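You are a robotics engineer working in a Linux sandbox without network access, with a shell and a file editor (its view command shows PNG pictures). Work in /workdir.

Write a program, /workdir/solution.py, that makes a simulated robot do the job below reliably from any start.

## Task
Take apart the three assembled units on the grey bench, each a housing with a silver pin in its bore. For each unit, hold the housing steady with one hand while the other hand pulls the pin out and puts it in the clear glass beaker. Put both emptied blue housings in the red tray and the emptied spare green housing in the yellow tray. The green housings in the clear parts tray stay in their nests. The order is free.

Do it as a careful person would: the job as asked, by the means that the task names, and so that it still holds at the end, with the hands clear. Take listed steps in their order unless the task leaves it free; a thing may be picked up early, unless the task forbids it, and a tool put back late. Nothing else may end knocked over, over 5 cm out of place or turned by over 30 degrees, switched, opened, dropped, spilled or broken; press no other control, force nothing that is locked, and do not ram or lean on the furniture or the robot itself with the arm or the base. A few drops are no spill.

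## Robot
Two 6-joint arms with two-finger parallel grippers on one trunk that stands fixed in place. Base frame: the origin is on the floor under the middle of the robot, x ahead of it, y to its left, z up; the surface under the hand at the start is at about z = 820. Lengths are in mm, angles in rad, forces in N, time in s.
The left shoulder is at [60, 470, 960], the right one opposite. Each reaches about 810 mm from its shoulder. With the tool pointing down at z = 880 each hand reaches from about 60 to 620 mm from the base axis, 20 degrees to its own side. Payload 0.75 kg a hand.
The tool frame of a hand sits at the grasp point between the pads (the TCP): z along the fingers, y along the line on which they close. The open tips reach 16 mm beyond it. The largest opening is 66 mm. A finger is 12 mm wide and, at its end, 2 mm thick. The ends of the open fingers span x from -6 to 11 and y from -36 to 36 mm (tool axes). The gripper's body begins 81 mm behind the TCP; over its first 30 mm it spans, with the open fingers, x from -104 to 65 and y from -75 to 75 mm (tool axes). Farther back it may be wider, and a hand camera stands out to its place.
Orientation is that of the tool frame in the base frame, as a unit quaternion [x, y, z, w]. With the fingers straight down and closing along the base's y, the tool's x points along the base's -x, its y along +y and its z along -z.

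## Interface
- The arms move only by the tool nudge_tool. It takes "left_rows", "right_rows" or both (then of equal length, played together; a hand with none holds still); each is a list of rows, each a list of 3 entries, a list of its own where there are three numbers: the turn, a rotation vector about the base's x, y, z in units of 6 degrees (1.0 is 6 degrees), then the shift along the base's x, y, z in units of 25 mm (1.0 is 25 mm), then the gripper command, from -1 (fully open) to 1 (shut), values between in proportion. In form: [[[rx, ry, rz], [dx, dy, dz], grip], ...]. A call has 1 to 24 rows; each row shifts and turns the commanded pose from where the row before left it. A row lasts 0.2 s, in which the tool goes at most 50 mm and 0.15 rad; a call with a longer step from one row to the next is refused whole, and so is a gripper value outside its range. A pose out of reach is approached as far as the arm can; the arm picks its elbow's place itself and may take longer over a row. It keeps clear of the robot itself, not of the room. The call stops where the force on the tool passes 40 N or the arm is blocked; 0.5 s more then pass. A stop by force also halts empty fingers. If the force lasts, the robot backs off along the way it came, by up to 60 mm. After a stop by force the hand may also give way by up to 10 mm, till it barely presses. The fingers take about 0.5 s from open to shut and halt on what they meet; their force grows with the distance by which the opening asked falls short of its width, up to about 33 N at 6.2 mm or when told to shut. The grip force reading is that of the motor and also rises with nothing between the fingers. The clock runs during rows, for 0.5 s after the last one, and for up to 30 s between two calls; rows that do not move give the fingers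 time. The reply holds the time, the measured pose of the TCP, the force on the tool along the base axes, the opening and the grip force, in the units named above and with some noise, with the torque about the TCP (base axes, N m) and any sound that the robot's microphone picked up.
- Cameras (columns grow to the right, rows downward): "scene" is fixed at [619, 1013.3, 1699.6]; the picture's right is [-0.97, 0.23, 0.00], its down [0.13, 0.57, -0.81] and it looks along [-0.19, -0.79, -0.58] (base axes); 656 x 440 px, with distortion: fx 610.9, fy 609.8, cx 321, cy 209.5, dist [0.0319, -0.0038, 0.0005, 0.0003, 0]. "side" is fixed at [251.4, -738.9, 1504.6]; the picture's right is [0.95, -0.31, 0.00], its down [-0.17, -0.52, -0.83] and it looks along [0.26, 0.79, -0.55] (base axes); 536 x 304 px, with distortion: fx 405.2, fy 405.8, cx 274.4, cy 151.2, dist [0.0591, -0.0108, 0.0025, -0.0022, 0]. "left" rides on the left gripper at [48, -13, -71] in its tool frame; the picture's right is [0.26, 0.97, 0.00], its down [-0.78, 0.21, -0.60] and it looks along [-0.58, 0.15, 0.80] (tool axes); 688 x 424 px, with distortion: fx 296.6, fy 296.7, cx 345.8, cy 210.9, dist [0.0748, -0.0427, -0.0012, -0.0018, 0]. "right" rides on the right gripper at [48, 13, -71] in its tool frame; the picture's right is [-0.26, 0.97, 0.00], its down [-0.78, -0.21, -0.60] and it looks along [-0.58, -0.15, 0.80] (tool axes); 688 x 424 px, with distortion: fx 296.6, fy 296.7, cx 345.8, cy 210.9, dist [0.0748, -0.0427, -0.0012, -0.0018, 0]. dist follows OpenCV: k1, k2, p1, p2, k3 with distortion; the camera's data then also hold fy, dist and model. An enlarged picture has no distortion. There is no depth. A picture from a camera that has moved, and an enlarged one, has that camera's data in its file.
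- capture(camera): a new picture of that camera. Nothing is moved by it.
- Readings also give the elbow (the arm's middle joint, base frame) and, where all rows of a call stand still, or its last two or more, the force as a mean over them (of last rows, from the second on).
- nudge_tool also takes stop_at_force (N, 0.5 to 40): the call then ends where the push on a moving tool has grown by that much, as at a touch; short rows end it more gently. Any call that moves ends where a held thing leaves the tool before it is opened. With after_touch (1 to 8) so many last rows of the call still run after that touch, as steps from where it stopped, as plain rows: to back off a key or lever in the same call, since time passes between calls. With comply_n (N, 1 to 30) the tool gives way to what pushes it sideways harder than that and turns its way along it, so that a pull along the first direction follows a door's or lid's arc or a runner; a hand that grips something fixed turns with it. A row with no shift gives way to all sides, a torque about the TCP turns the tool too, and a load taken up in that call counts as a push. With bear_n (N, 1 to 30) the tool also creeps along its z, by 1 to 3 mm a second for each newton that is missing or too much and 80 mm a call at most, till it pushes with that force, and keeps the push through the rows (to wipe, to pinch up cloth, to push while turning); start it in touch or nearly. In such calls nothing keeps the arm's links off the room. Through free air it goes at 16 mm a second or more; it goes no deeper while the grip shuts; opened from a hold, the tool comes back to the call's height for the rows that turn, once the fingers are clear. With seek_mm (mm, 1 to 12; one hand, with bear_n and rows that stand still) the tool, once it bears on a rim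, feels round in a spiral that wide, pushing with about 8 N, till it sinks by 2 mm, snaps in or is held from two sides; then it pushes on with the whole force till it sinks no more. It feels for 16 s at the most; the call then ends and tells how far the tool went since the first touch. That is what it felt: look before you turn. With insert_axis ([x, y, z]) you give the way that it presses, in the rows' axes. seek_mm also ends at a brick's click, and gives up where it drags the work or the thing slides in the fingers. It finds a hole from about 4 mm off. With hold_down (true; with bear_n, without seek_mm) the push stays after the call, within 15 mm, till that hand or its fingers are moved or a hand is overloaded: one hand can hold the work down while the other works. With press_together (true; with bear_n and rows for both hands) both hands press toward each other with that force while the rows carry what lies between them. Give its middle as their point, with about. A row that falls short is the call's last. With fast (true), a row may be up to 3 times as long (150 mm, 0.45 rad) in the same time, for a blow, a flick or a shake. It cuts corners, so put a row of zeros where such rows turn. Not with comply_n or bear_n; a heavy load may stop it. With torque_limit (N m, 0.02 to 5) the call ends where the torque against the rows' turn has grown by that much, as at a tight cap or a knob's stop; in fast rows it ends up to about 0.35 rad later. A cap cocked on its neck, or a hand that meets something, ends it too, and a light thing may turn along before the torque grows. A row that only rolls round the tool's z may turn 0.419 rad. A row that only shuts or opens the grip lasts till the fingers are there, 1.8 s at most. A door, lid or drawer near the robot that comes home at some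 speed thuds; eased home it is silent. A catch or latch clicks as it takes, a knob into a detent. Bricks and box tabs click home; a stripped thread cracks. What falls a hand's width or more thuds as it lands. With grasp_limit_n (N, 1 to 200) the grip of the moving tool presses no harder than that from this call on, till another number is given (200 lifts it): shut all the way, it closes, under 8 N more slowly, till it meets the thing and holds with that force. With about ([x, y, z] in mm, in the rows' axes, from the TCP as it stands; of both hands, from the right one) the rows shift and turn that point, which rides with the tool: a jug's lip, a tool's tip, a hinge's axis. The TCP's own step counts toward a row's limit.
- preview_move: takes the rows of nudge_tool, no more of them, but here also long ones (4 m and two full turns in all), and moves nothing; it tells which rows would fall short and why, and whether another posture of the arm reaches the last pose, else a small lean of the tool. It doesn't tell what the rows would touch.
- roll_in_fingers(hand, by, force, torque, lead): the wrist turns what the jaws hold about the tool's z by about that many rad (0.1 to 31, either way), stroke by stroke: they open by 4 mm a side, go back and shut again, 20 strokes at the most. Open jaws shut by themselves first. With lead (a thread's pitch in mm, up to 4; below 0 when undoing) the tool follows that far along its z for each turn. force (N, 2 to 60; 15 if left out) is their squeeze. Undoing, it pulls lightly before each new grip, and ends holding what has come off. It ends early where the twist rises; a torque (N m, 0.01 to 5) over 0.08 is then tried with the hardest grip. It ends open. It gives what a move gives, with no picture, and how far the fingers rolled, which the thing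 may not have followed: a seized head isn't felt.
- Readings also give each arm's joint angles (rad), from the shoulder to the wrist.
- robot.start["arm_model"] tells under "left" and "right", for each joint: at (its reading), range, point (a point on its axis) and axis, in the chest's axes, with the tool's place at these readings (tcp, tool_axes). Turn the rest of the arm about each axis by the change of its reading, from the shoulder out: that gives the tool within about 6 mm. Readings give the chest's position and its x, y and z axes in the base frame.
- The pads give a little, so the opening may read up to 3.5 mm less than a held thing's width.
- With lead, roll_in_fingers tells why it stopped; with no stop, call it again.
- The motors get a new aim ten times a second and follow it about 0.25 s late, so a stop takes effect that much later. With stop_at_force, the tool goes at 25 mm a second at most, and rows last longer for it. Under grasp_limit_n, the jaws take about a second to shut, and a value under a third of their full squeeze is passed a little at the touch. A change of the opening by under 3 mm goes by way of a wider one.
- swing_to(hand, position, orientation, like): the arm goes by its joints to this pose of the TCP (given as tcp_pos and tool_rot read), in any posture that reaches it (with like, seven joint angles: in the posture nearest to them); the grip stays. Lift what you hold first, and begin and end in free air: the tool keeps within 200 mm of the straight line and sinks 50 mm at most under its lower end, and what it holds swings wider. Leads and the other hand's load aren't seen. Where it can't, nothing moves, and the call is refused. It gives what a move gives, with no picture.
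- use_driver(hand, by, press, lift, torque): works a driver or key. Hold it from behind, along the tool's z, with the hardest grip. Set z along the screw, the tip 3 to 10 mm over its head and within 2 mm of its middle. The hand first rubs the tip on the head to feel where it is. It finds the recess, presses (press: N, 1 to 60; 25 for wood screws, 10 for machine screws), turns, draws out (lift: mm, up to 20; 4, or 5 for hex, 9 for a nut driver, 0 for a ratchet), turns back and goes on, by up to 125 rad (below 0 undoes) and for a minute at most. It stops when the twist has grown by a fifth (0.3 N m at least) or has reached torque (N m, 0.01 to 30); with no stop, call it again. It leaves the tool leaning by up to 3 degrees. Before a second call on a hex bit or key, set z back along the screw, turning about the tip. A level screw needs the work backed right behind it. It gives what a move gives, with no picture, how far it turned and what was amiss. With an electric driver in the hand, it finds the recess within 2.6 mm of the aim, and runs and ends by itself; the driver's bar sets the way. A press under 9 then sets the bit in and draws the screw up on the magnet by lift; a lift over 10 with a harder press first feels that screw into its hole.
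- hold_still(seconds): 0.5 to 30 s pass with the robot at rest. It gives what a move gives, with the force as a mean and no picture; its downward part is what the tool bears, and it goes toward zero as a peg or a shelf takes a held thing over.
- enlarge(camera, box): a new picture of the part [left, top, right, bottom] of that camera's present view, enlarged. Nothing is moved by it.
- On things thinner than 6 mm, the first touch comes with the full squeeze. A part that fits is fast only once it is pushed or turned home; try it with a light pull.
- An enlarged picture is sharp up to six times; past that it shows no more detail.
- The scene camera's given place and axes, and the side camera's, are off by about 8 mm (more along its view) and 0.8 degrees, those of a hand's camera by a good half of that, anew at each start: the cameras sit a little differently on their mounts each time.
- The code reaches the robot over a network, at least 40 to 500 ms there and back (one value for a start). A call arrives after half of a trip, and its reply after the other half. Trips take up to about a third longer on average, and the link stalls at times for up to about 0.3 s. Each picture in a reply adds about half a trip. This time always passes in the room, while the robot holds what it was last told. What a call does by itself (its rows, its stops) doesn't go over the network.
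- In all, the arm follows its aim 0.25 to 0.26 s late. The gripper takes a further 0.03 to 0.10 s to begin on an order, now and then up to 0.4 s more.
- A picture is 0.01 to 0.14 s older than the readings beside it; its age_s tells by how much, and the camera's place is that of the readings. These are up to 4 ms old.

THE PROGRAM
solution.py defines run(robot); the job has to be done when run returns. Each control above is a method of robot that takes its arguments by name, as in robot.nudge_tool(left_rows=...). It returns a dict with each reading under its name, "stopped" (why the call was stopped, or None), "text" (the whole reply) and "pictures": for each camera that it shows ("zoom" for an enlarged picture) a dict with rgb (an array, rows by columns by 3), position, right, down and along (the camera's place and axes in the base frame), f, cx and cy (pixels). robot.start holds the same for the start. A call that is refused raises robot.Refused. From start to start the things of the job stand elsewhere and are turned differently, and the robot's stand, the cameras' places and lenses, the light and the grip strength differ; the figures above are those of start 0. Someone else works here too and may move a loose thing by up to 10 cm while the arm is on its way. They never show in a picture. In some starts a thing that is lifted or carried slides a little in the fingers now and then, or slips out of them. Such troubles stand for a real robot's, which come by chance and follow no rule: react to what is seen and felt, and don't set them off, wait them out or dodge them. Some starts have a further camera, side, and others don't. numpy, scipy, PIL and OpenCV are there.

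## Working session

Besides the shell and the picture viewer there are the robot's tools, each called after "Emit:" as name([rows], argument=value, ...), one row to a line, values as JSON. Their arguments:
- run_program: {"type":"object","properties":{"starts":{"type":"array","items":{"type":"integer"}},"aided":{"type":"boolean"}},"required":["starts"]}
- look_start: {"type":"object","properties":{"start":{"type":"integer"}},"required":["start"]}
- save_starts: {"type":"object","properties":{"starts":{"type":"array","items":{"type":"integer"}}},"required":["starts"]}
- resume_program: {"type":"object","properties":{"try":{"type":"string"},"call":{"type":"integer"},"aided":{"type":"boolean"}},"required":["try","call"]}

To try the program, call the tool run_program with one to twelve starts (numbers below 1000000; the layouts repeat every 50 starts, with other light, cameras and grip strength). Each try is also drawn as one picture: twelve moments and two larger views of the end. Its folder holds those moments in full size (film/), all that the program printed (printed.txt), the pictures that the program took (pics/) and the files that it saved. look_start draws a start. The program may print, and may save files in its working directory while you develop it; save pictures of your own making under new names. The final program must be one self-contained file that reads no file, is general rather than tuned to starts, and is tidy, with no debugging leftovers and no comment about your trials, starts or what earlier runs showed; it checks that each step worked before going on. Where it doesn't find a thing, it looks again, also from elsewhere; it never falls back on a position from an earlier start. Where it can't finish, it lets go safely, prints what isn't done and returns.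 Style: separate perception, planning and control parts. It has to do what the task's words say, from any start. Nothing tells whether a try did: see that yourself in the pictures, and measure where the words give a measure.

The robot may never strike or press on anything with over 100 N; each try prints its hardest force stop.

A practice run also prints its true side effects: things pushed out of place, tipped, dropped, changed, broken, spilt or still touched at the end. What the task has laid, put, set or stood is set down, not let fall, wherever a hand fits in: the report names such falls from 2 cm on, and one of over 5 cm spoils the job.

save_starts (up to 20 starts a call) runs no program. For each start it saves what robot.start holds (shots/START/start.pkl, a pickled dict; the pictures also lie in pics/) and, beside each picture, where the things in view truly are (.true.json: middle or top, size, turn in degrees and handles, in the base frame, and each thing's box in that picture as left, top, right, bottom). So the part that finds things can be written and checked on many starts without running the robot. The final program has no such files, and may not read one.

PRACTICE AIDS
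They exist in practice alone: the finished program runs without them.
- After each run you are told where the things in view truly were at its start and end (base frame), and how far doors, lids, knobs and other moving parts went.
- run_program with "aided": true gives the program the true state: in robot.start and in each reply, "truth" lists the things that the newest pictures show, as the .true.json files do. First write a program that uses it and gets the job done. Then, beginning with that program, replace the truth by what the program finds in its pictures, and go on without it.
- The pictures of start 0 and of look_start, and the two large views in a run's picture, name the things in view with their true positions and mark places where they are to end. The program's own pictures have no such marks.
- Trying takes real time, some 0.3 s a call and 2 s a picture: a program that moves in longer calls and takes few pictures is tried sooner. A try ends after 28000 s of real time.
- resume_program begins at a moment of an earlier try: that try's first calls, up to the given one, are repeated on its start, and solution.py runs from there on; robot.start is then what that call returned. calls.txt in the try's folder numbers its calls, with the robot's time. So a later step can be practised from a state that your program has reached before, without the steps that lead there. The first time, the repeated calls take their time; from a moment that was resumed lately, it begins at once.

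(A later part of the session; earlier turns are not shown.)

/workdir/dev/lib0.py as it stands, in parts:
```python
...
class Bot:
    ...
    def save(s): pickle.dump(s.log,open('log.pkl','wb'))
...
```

View /workdir/dev/m.png

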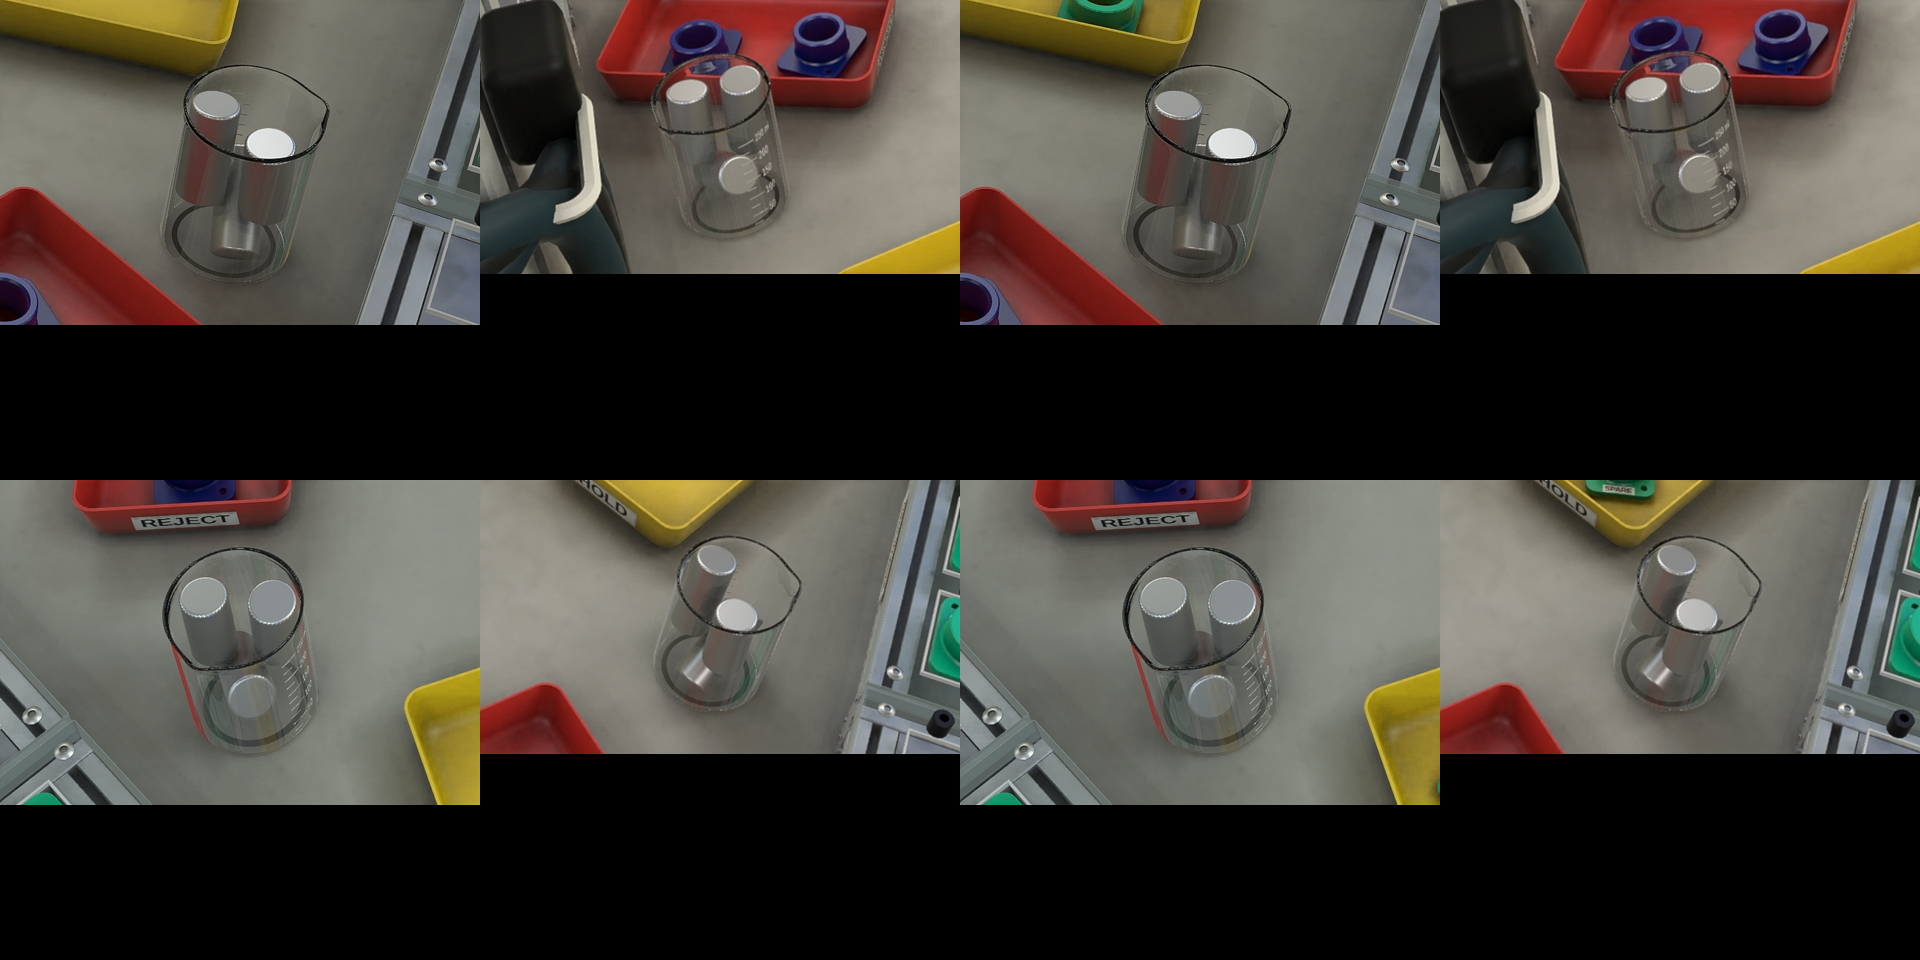

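View /workdir/runs/036_start48/film.png

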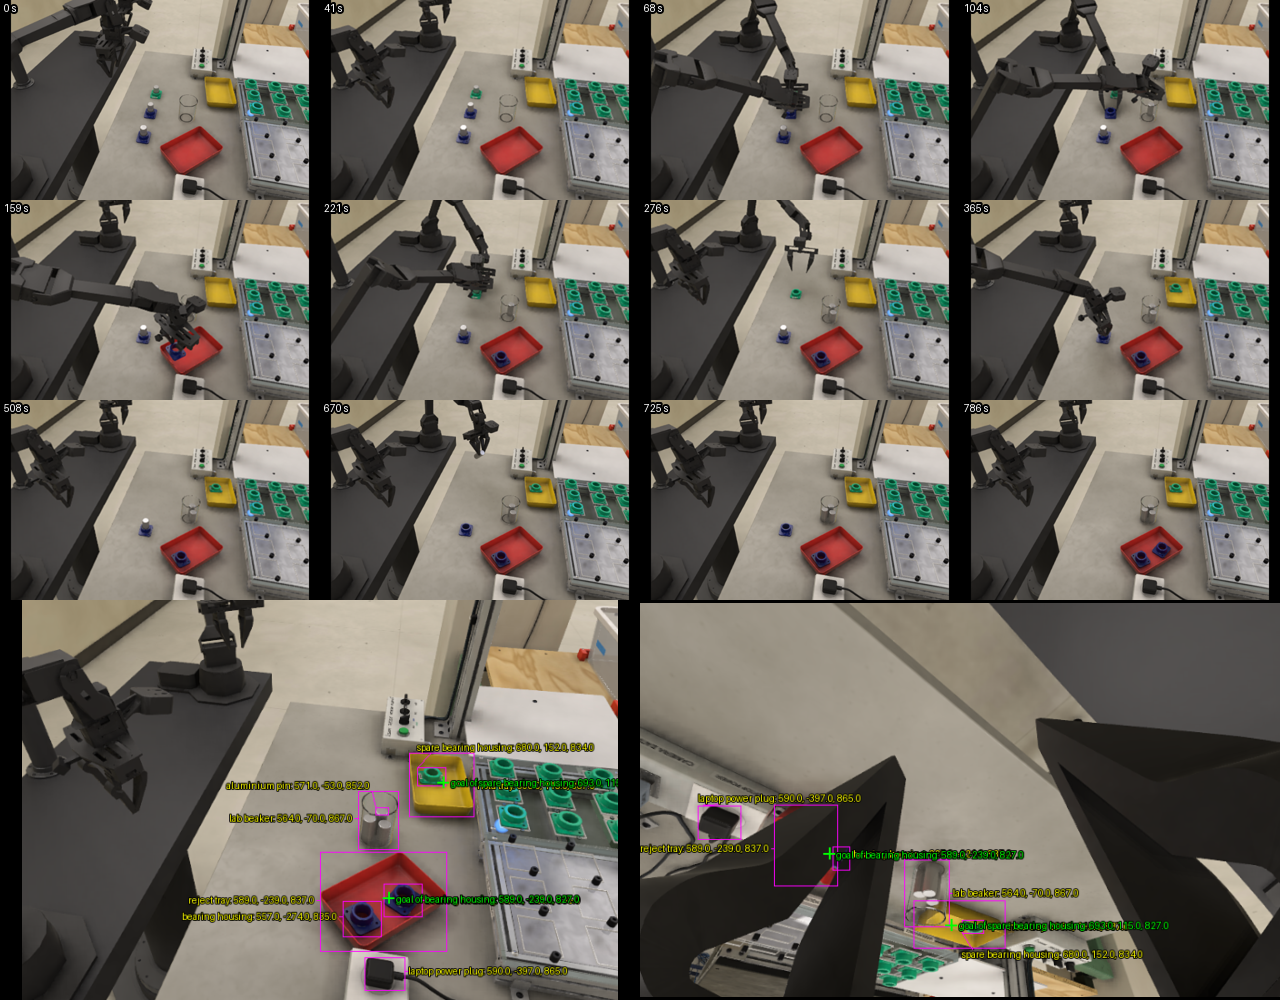

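```bash
cd /workdir; head -c 1500 runs/036_start48/calls.txt; echo; grep -n -i "stop\|force\|left the\|thud" runs/036_start48/calls.txt | cut -c1-260 | head -40; echo ======; grep -n -i "stopped\|thud" runs/036_start46/calls.txt | cut -c1-260 | head -40
```

```text
1 3.4 s nudge_tool
2 5.5 s nudge_tool
3 5.9 s capture
4 8.6 s nudge_tool
5 8.9 s capture
6 12.9 s nudge_tool
7 13.2 s capture
8 17.3 s nudge_tool
9 20.1 s nudge_tool
10 20.5 s capture
11 23.2 s nudge_tool
12 23.5 s capture
13 27.5 s nudge_tool
14 27.8 s capture
15 31.8 s nudge_tool
16 32.1 s capture
17 33.4 s capture
18 40.7 s enlarge
19 41.1 s enlarge
20 48.8 s nudge_tool
21 49.1 s capture
22 51.6 s nudge_tool
23 51.9 s capture
24 54.1 s nudge_tool
25 55.4 s nudge_tool
26 56.4 s nudge_tool
27 57.6 s nudge_tool
28 61.5 s nudge_tool
29 61.8 s capture
30 64.7 s nudge_tool
31 65.7 s nudge_tool
32 66.0 s capture
33 68.2 s nudge_tool
34 69.9 s nudge_tool
35 72.6 s nudge_tool
36 74.4 s nudge_tool
37 78.4 s nudge_tool
38 78.7 s capture
39 81.1 s nudge_tool
40 81.4 s capture
41 83.9 s nudge_tool
42 84.3 s capture
43 86.8 s nudge_tool
44 88.8 s nudge_tool
45 90.0 s nudge_tool
46 91.1 s nudge_tool
47 92.3 s nudge_tool
48 93.3 s nudge_tool
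49 94.3 s nudge_tool
50 95.6 s nudge_tool
51 96.6 s nudge_tool
52 97.6 s nudge_tool
53 98.8 s nudge_tool
54 99.8 s nudge_tool
55 100.8 s nudge_tool
56 102.1 s nudge_tool
57 103.7 s nudge_tool
58 105.1 s nudge_tool
59 106.3 s nudge_tool
60 108.6 s nudge_tool
61 108.9 s capture
62 113.4 s nudge_tool
63 114.6 s nudge_tool
64 116.2 s nudge_tool
65 118.2 s nudge_tool
66 118.6 s capture
67 123.1 s nudge_tool
68 123.4 s capture
69 124.2 s capture
70 125.0 s enlarge
71 125.5 s enlarge
72 139.9 s nudge_tool
73 140.2 s capture
74 142.7 s nudge_tool
75 143.0 s c
======
```

```bash
cd /workdir; awk '{printf "%s:%s:%s ", $1,$2,substr($4,1,3)}' runs/036_start48/calls.txt | fold -w 220; echo; ls runs/036_start48/pics/*.png | xargs -n1 basename | tr '\n' ' ' | fold -w 220; echo; cat runs/036_start48/pics/$(ls runs/036_start48/pics | grep json | tail -1); grep -n "lost its load" -B14 -A6 solution.py
```

```text
1:3.4:nud 2:5.5:nud 3:5.9:cap 4:8.6:nud 5:8.9:cap 6:12.9:nud 7:13.2:cap 8:17.3:nud 9:20.1:nud 10:20.5:cap 11:23.2:nud 12:23.5:cap 13:27.5:nud 14:27.8:cap 15:31.8:nud 16:32.1:cap 17:33.4:cap 18:40.7:enl 19:41.1:enl 20:48.
8:nud 21:49.1:cap 22:51.6:nud 23:51.9:cap 24:54.1:nud 25:55.4:nud 26:56.4:nud 27:57.6:nud 28:61.5:nud 29:61.8:cap 30:64.7:nud 31:65.7:nud 32:66.0:cap 33:68.2:nud 34:69.9:nud 35:72.6:nud 36:74.4:nud 37:78.4:nud 38:78.7:ca
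p 39:81.1:nud 40:81.4:cap 41:83.9:nud 42:84.3:cap 43:86.8:nud 44:88.8:nud 45:90.0:nud 46:91.1:nud 47:92.3:nud 48:93.3:nud 49:94.3:nud 50:95.6:nud 51:96.6:nud 52:97.6:nud 53:98.8:nud 54:99.8:nud 55:100.8:nud 56:102.1:nud 
57:103.7:nud 58:105.1:nud 59:106.3:nud 60:108.6:nud 61:108.9:cap 62:113.4:nud 63:114.6:nud 64:116.2:nud 65:118.2:nud 66:118.6:cap 67:123.1:nud 68:123.4:cap 69:124.2:cap 70:125.0:enl 71:125.5:enl 72:139.9:nud 73:140.2:cap
 74:142.7:nud 75:143.0:cap 76:145.5:nud 77:146.5:nud 78:147.6:nud 79:148.6:nud 80:149.7:nud 81:150.8:nud 82:152.6:nud 83:154.8:nud 84:159.1:nud 85:159.5:cap 86:161.5:nud 87:163.1:nud 88:164.1:nud 89:165.3:nud 90:166.4:nu
d 91:167.5:nud 92:168.7:nud 93:170.0:nud 94:171.0:nud 95:172.2:nud 96:173.5:nud 97:174.5:nud 98:176.0:nud 99:177.2:nud 100:178.7:nud 101:180.4:nud 102:180.7:cap 103:185.2:nud 104:185.5:cap 105:186.4:cap 106:187.2:enl 107
:187.7:enl 108:197.6:nud 109:197.8:cap 110:200.4:nud 111:200.7:cap 112:203.0:nud 113:204.0:nud 114:205.1:nud 115:206.4:nud 116:207.6:nud 117:208.7:nud 118:212.8:nud 119:213.1:cap 120:216.0:nud 121:217.0:nud 122:217.3:cap
 123:219.6:nud 124:220.6:nud 125:222.4:nud 126:225.1:nud 127:226.9:nud 128:233.7:nud 129:234.1:cap 130:236.8:nud 131:237.2:cap 132:240.1:nud 133:240.5:cap 134:242.9:nud 135:244.9:nud 136:246.1:nud 137:247.3:nud 138:248.3
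:nud 139:249.2:nud 140:250.3:nud 141:251.3:nud 142:252.3:nud 143:253.3:nud 144:254.6:nud 145:255.6:nud 146:256.6:nud 147:257.6:nud 148:258.7:nud 149:259.9:nud 150:261.2:nud 151:262.6:nud 152:263.9:nud 153:266.2:nud 154:2
66.5:cap 155:271.3:nud 156:272.5:nud 157:274.1:nud 158:276.3:nud 159:276.6:cap 160:281.3:nud 161:281.6:cap 162:282.5:cap 163:283.3:enl 164:283.8:enl 165:304.1:nud 166:304.4:cap 167:307.0:nud 168:307.3:cap 169:309.5:nud 1
70:310.6:nud 171:311.8:nud 172:314.0:nud 173:320.8:nud 174:323.0:nud 175:323.3:cap 176:325.1:nud 177:326.1:nud 178:327.5:nud 179:328.6:nud 180:329.6:nud 181:330.6:nud 182:331.6:nud 183:332.9:nud 184:334.7:nud 185:336.0:n
ud 186:337.8:nud 187:338.1:cap 188:343.6:nud 189:344.0:cap 190:344.9:cap 191:345.7:enl 192:346.2:enl 193:361.3:nud 194:361.6:cap 195:364.4:nud 196:364.7:cap 197:367.5:nud 198:368.6:nud 199:370.4:nud 200:372.5:nud 201:373
.7:nud 202:375.3:nud 203:377.6:nud 204:377.9:cap 205:381.9:nud 206:382.2:cap 207:383.1:cap 208:384.1:enl 209:384.7:enl 210:401.6:nud 211:401.9:cap 212:404.4:nud 213:404.6:cap 214:406.9:nud 215:408.1:nud 216:409.1:nud 217
:410.4:nud 218:414.7:nud 219:414.9:cap 220:418.2:nud 221:418.5:cap 222:420.7:nud 223:421.7:nud 224:423.5:nud 225:426.9:nud 226:428.1:nud 227:429.5:nud 228:432.4:nud 229:433.5:nud 230:437.5:nud 231:438.7:nud 232:440.4:nud
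 233:442.4:nud 234:447.1:nud 235:447.4:cap 236:448.4:cap 237:449.2:enl 238:449.8:enl 239:458.6:enl 240:459.0:enl 241:469.9:enl 242:470.4:enl 243:478.6:enl 244:479.2:enl 245:491.1:enl 246:491.6:enl 247:499.4:enl 248:500.0
:enl 249:508.0:enl 250:508.5:enl 251:513.3:enl 252:513.8:enl 253:521.5:enl 254:522.1:enl 255:527.0:enl 256:527.4:enl 257:532.2:enl 258:532.7:enl 259:542.0:enl 260:542.5:enl 261:547.4:enl 262:547.9:enl 263:552.9:enl 264:5
53.4:enl 265:563.5:nud 266:563.8:cap 267:567.6:nud 268:571.3:cap 269:572.1:cap 270:572.9:enl 271:573.4:enl 272:587.5:nud 273:587.9:cap 274:590.3:nud 275:590.6:cap 276:592.8:nud 277:594.0:nud 278:595.0:nud 279:596.3:nud 2
80:600.6:nud 281:600.9:cap 282:604.1:nud 283:604.4:cap 284:606.6:nud 285:608.3:nud 286:611.0:nud 287:612.8:nud 288:616.9:nud 289:617.1:cap 290:619.3:nud 291:622.3:nud 292:622.6:cap 293:627.1:nud 294:629.1:nud 295:630.3:n
ud 296:631.3:nud 297:632.4:nud 298:633.5:nud 299:634.8:nud 300:635.9:nud 301:636.9:nud 302:638.2:nud 303:639.2:nud 304:640.3:nud 305:641.5:nud 306:642.6:nud 307:643.7:nud 308:644.8:nud 309:645.8:nud 310:646.8:nud 311:648
.1:nud 312:649.1:nud 313:650.2:nud 314:651.7:nud 315:652.9:nud 316:654.1:nud 317:656.4:nud 318:659.9:nud 319:661.1:nud 320:662.8:nud 321:664.8:nud 322:669.6:nud 323:670.0:cap 324:670.9:cap 325:671.7:enl 326:672.1:enl 327
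:684.9:nud 328:685.3:cap 329:687.5:nud 330:690.6:nud 331:690.9:cap 332:693.5:nud 333:693.8:cap 334:696.7:nud 335:698.5:nud 336:700.0:nud 337:701.0:nud 338:702.0:nud 339:703.1:nud 340:704.2:nud 341:705.3:nud 342:706.5:nud
 343:707.5:nud 344:708.5:nud 345:709.6:nud 346:711.1:nud 347:712.7:nud 348:714.0:nud 349:715.9:nud 350:717.1:nud 351:719.2:nud 352:719.5:cap 353:724.5:nud 354:724.8:cap 355:725.6:cap 356:726.4:enl 357:726.9:enl 358:749.0
:nud 359:749.3:cap 360:752.0:nud 361:752.3:cap 362:754.6:nud 363:755.6:nud 364:756.6:nud 365:757.7:nud 366:759.4:nud 367:761.6:nud 368:764.5:nud 369:764.8:cap 370:766.8:nud 371:768.4:nud 372:769.4:nud 373:770.5:nud 374:7
71.5:nud 375:772.6:nud 376:773.8:nud 377:775.2:nud 378:776.6:nud 379:778.3:nud 380:778.6:cap 381:783.4:nud 382:783.7:cap 383:784.5:cap 384:785.3:enl 385:785.8:enl 
000_left.png 000_right.png 000_scene.png 000_side.png 004_left.png 006_left.png 009_left.png 013_right.png 015_right.png 018_right.png 020_scene.png 021_side.png 022_zoom.png 024_zoom.png 027_left.png 029_left.png 037_ri
ght.png 040_right.png 048_right.png 051_right.png 053_right.png 076_right.png 082_left.png 085_scene.png 086_side.png 087_zoom.png 088_zoom.png 091_right.png 093_right.png 105_right.png 124_right.png 126_scene.png 127_si
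de.png 128_zoom.png 129_zoom.png 132_left.png 134_left.png 143_right.png 146_right.png 155_right.png 157_right.png 159_right.png 182_right.png 188_left.png 190_scene.png 191_side.png 192_zoom.png 193_zoom.png 196_left.pn
g 198_left.png 206_left.png 218_left.png 221_scene.png 222_side.png 223_zoom.png 224_zoom.png 226_right.png 229_right.png 237_right.png 239_scene.png 240_side.png 241_zoom.png 242_zoom.png 244_right.png 247_right.png 253
_left.png 255_left.png 270_scene.png 271_side.png 272_zoom.png 273_zoom.png 274_zoom.png 275_zoom.png 276_zoom.png 277_zoom.png 278_zoom.png 280_zoom.png 281_zoom.png 282_zoom.png 283_zoom.png 284_zoom.png 285_zoom.png 2
87_zoom.png 288_zoom.png 289_zoom.png 290_zoom.png 291_zoom.png 292_zoom.png 293_zoom.png 294_zoom.png 295_zoom.png 296_zoom.png 298_zoom.png 299_zoom.png 300_zoom.png 301_zoom.png 302_zoom.png 304_right.png 306_scene.pn
g 307_side.png 308_zoom.png 309_zoom.png 311_right.png 313_right.png 319_left.png 322_left.png 328_left.png 331_left.png 363_scene.png 364_side.png 365_zoom.png 366_zoom.png 368_left.png 371_left.png 373_left.png 393_lef
t.png 395_scene.png 396_side.png 397_zoom.png 398_zoom.png 400_right.png 402_right.png 411_right.png 422_right.png 424_scene.png 425_side.png 426_zoom.png 427_zoom.png 
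{"position": [649.3, 620.5, 1503.6], "right": [-0.9428, 0.3332, 0.0], "down": [0.2138, 0.605, -0.767], "along": [-0.2556, -0.7231, -0.6417], "f": 1661.4, "cx": 552.3, "cy": 65.2, "age_s": 0.044}1918-        for first in range(0, len(steps), ROWS_PER_CALL):
1919-            batch = steps[first:first + ROWS_PER_CALL]
1920-            rows = [[(step[:3] / ROW_TURN).tolist(), (step[3:] / ROW_SHIFT).tolist(), self.grip[arm]]
1921-                    for step in batch]
1922-            try:
1923-                reply = self.read(self.robot.nudge_tool(**{arm.name + "_rows": rows}))
1924-            except self.robot.Refused as refusal:
1925-                raise Setback(f"the {arm.name} arm refused a move: {refusal}") from refusal
1926-            self.aim[arm] = functools.reduce(Pose.varied, batch, self.aim[arm])
1927-            stopped = reply["stopped"] or ""
1928-            if stopped:
1929-                self.aim[arm], self.trim[arm] = resting_aim(arm), np.zeros(6)
1930-            if arm.load and ("left the tool" in stopped or not grips(arm, arm.load.width)):
1931-                self.world.unload(arm)
1932:                raise Setback(f"the {arm.name} hand lost its load")
1933-            if "force" in stopped and restarts and arm.posture[2] < STRETCHED:
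1934-                reached = np.argmin([length(aim.p - self.aim[arm].p) for aim in aims])
1935-                self.send(arm, aims[reached:], restarts - 1)
1936-                return
1937-            if stopped:
1938-                raise Setback(f"the {arm.name} arm was {stopped}")
```

```bash
cd /workdir; python3 - <<'E'
from PIL import Image, ImageDraw
n=['239_scene','240_side','253_left','255_left','270_scene','271_side','272_zoom','273_zoom','304_right','306_scene','307_side','309_zoom']
W=Image.new('RGB',(480*4,330*3))
for i,k in enumerate(n):
    im=Image.open(f'runs/036_start48/pics/{k}.png').convert('RGB'); im.thumbnail((480,330)); ImageDraw.Draw(im).text((4,4),k,fill=(255,255,0))
    W.paste(im,((i%4)*480,(i//4)*330))
W.save('dev/m.png')
E
```

```text
(no output)
```

View /workdir/dev/m.png

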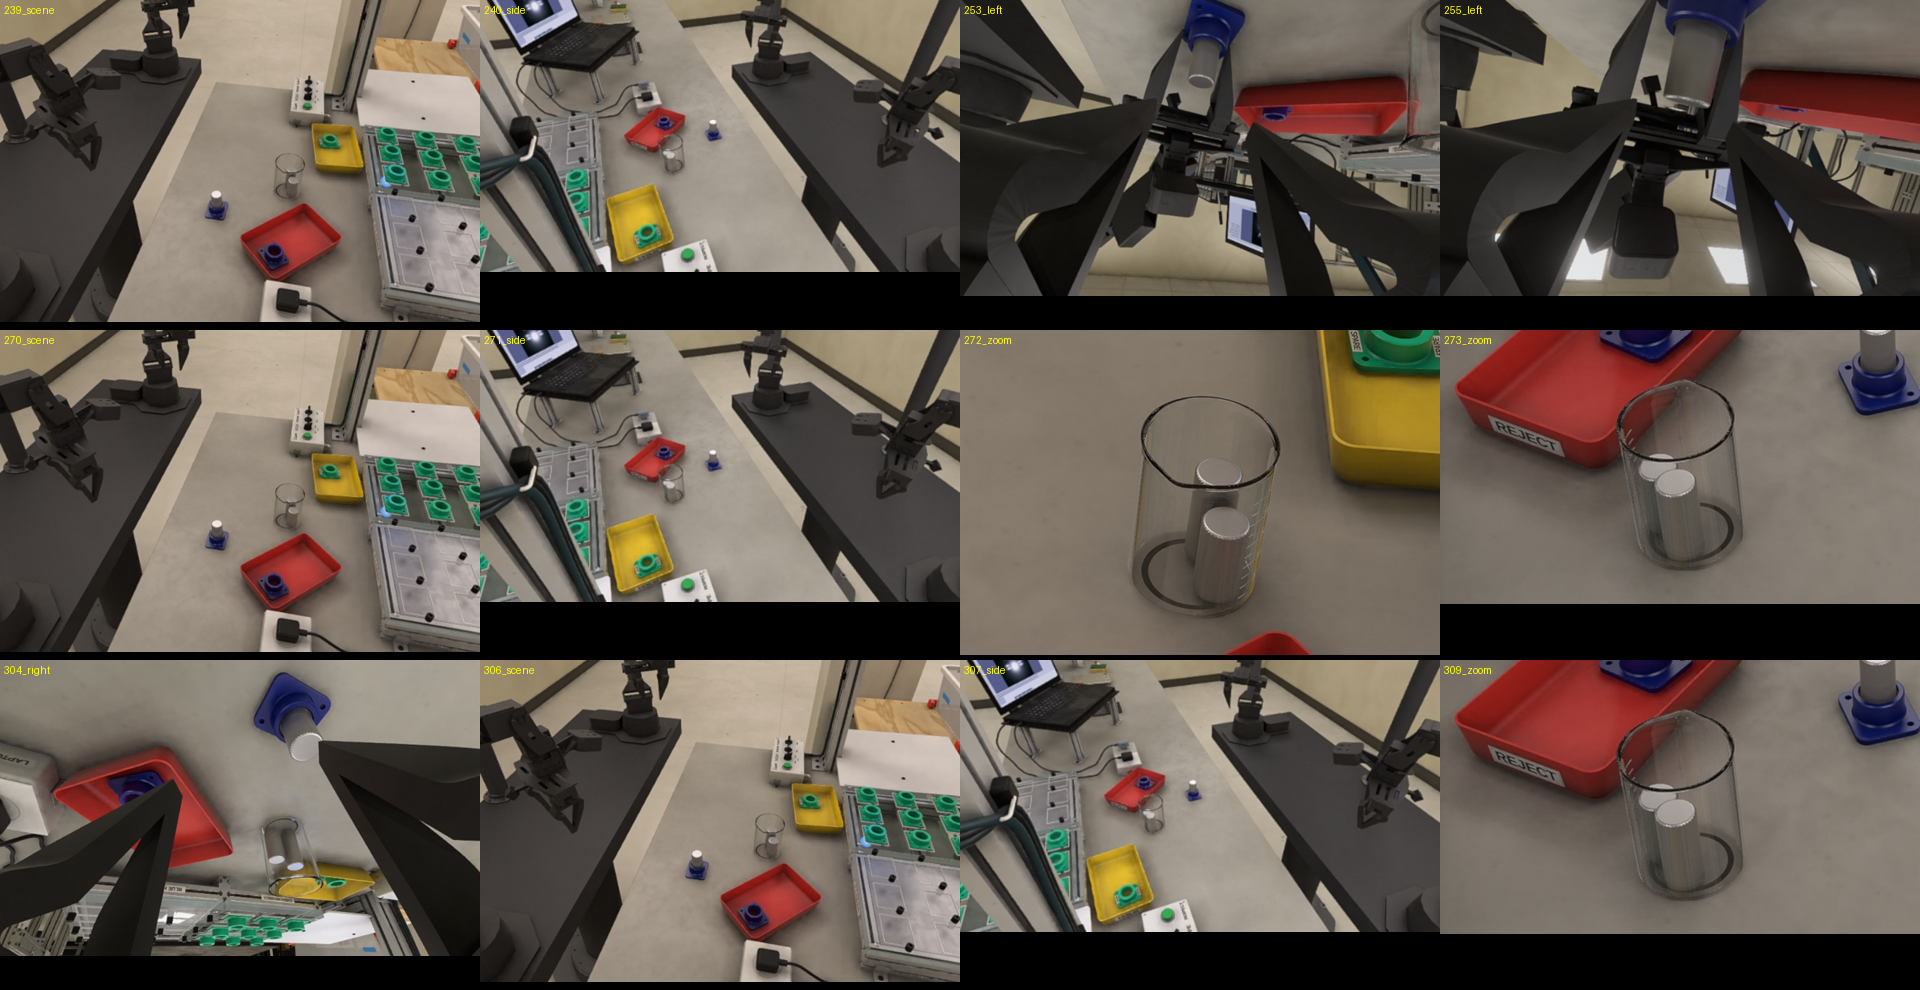

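```bash
cd /workdir; echo shots; for d in shots/*/; do if ! ls $d/pics | grep -q side; then echo "no side: $d"; fi; done; ls shots | sort -n | tr '\n' ' '; echo; echo runs; for d in runs/*/; do if [ -d $d/pics ] && ! ls $d/pics | grep -q 000_side; then echo "no side: $d"; fi; done; ls runs | sed 's/.*start//' | sort -n | uniq | tr '\n' ' '
```

```text
shots
0 1 2 3 4 5 6 7 8 9 10 11 12 13 14 15 16 17 18 19 20 21 22 23 24 25 26 27 28 29 30 31 32 33 34 35 36 37 38 39 
runs
0 1 2 3 4 5 6 7 8 9 10 11 12 13 14 15 16 17 18 19 20 21 22 23 24 25 26 27 28 29 30 31 32 33 34 35 36 37 38 39 40 41 42 43 44 45 46 47 48 49 50 51 52 53 54 55 56 57 58 59 60 61 62 63 64 65 66 67 70 100 102 104 107 109 111 113 118 120 122 124 129 304 313 317 325 330 331 332 333 337 338 339 385 400 402 413 416 422 425 432 433 434 436 500 502 513 516 525 530 532 534 535 536 600 601 603 605 606 607 608 609 610 611 612 614 615 618 619 620 621 623 624 626 634 
```

Emit:
save_starts(starts=[1007,2013,3019,4021,5033,6044,7046,8048,90001,100002,250003,333334,471105,520016,600027,700038,812349,900010,950022,999941])

```text
shots/1007: start.pkl, pics/000_scene.true.json, pics/000_right.true.json, pics/000_left.true.json, pics/000_side.true.json
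shots/2013: start.pkl, pics/000_scene.true.json, pics/000_right.true.json, pics/000_left.true.json, pics/000_side.true.json
shots/3019: start.pkl, pics/000_scene.true.json, pics/000_right.true.json, pics/000_left.true.json, pics/000_side.true.json
shots/4021: start.pkl, pics/000_scene.true.json, pics/000_right.true.json, pics/000_left.true.json, pics/000_side.true.json
shots/5033: start.pkl, pics/000_scene.true.json, pics/000_right.true.json, pics/000_left.true.json, pics/000_side.true.json
shots/6044: start.pkl, pics/000_scene.true.json, pics/000_right.true.json, pics/000_left.true.json, pics/000_side.true.json
shots/7046: start.pkl, pics/000_scene.true.json, pics/000_right.true.json, pics/000_left.true.json, pics/000_side.true.json
shots/8048: start.pkl, pics/000_scene.true.json, pics/000_right.true.json, pics/000_left.true.json, pics/000_side.true.json
shots/90001: start.pkl, pics/000_scene.true.json, pics/000_right.true.json, pics/000_left.true.json, pics/000_side.true.json
shots/100002: start.pkl, pics/000_scene.true.json, pics/000_right.true.json, pics/000_left.true.json, pics/000_side.true.json
shots/250003: start.pkl, pics/000_scene.true.json, pics/000_right.true.json, pics/000_left.true.json, pics/000_side.true.json
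shots/333334: start.pkl, pics/000_scene.true.json, pics/000_right.true.json, pics/000_left.true.json, pics/000_side.true.json
shots/471105: start.pkl, pics/000_scene.true.json, pics/000_right.true.json, pics/000_left.true.json, pics/000_side.true.json
shots/520016: start.pkl, pics/000_scene.true.json, pics/000_right.true.json, pics/000_left.true.json, pics/000_side.true.json
shots/600027: start.pkl, pics/000_scene.true.json, pics/000_right.true.json, pics/000_left.true.json, pics/000_side.true.json
shots/700038: start.pkl, pics/000_scene.true.json, pics/000_right.true.json, pics/000_left.true.json, pics/000_side.true.json
shots/812349: start.pkl, pics/000_scene.true.json, pics/000_right.true.json, pics/000_left.true.json, pics/000_side.true.json
shots/900010: start.pkl, pics/000_scene.true.json, pics/000_right.true.json, pics/000_left.true.json, pics/000_side.true.json
shots/950022: start.pkl, pics/000_scene.true.json, pics/000_right.true.json, pics/000_left.true.json, pics/000_side.true.json
shots/999941: start.pkl, pics/000_scene.true.json, pics/000_right.true.json, pics/000_left.true.json, pics/000_side.true.json
```

```bash
cd /workdir; for s in 40 45 49; do cmp solution.py runs/036_start$s/solution.py && echo "same as run on $s"; done; grep -n -i "debug\|todo\|trial\|start [0-9]\|earlier run\|imwrite\|pickle\|truth" solution.py; grep -c "print(" solution.py; python3 - <<'E'
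from PIL import Image, ImageDraw
import glob
W=Image.new('RGB',(400*5,340*2))
for i,s in enumerate(range(40,50)):
    f=sorted(glob.glob(f'runs/036_start{s}/film/*.png'))[-1]
    im=Image.open(f).convert('RGB'); w,h=im.size
    im=im.crop((int(w*.2),0,w,h)); im.thumbnail((400,340)); ImageDraw.Draw(im).text((4,4),str(s),fill=(255,255,0))
    W.paste(im,((i%5)*400,(i//5)*340))
W.save('dev/m.png')
E
```

```text
same as run on 40
same as run on 45
same as run on 49
2
```

View /workdir/dev/m.png

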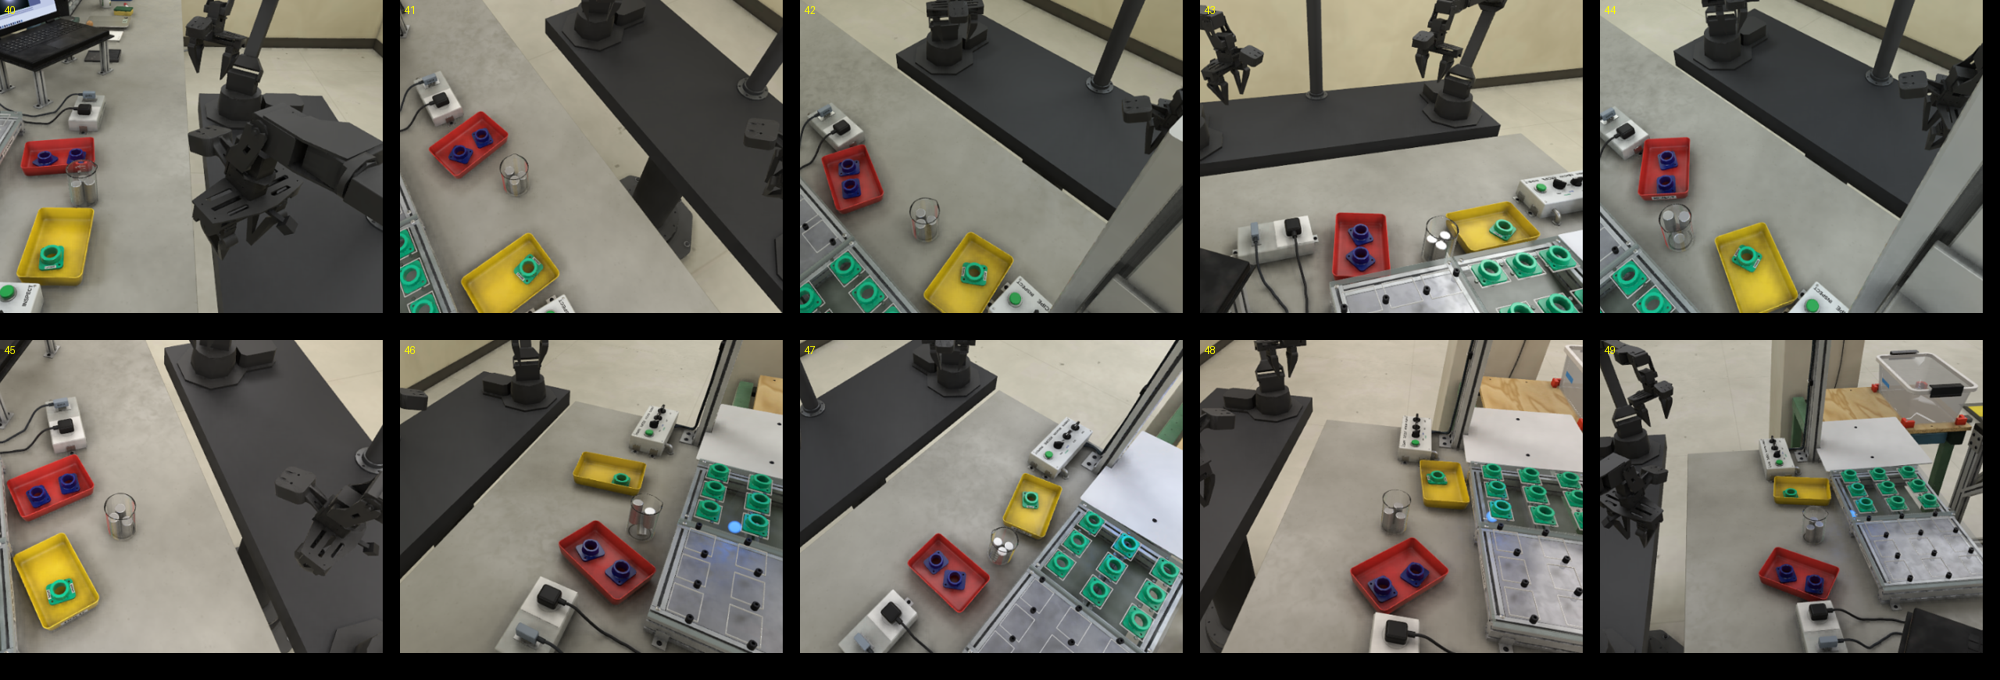

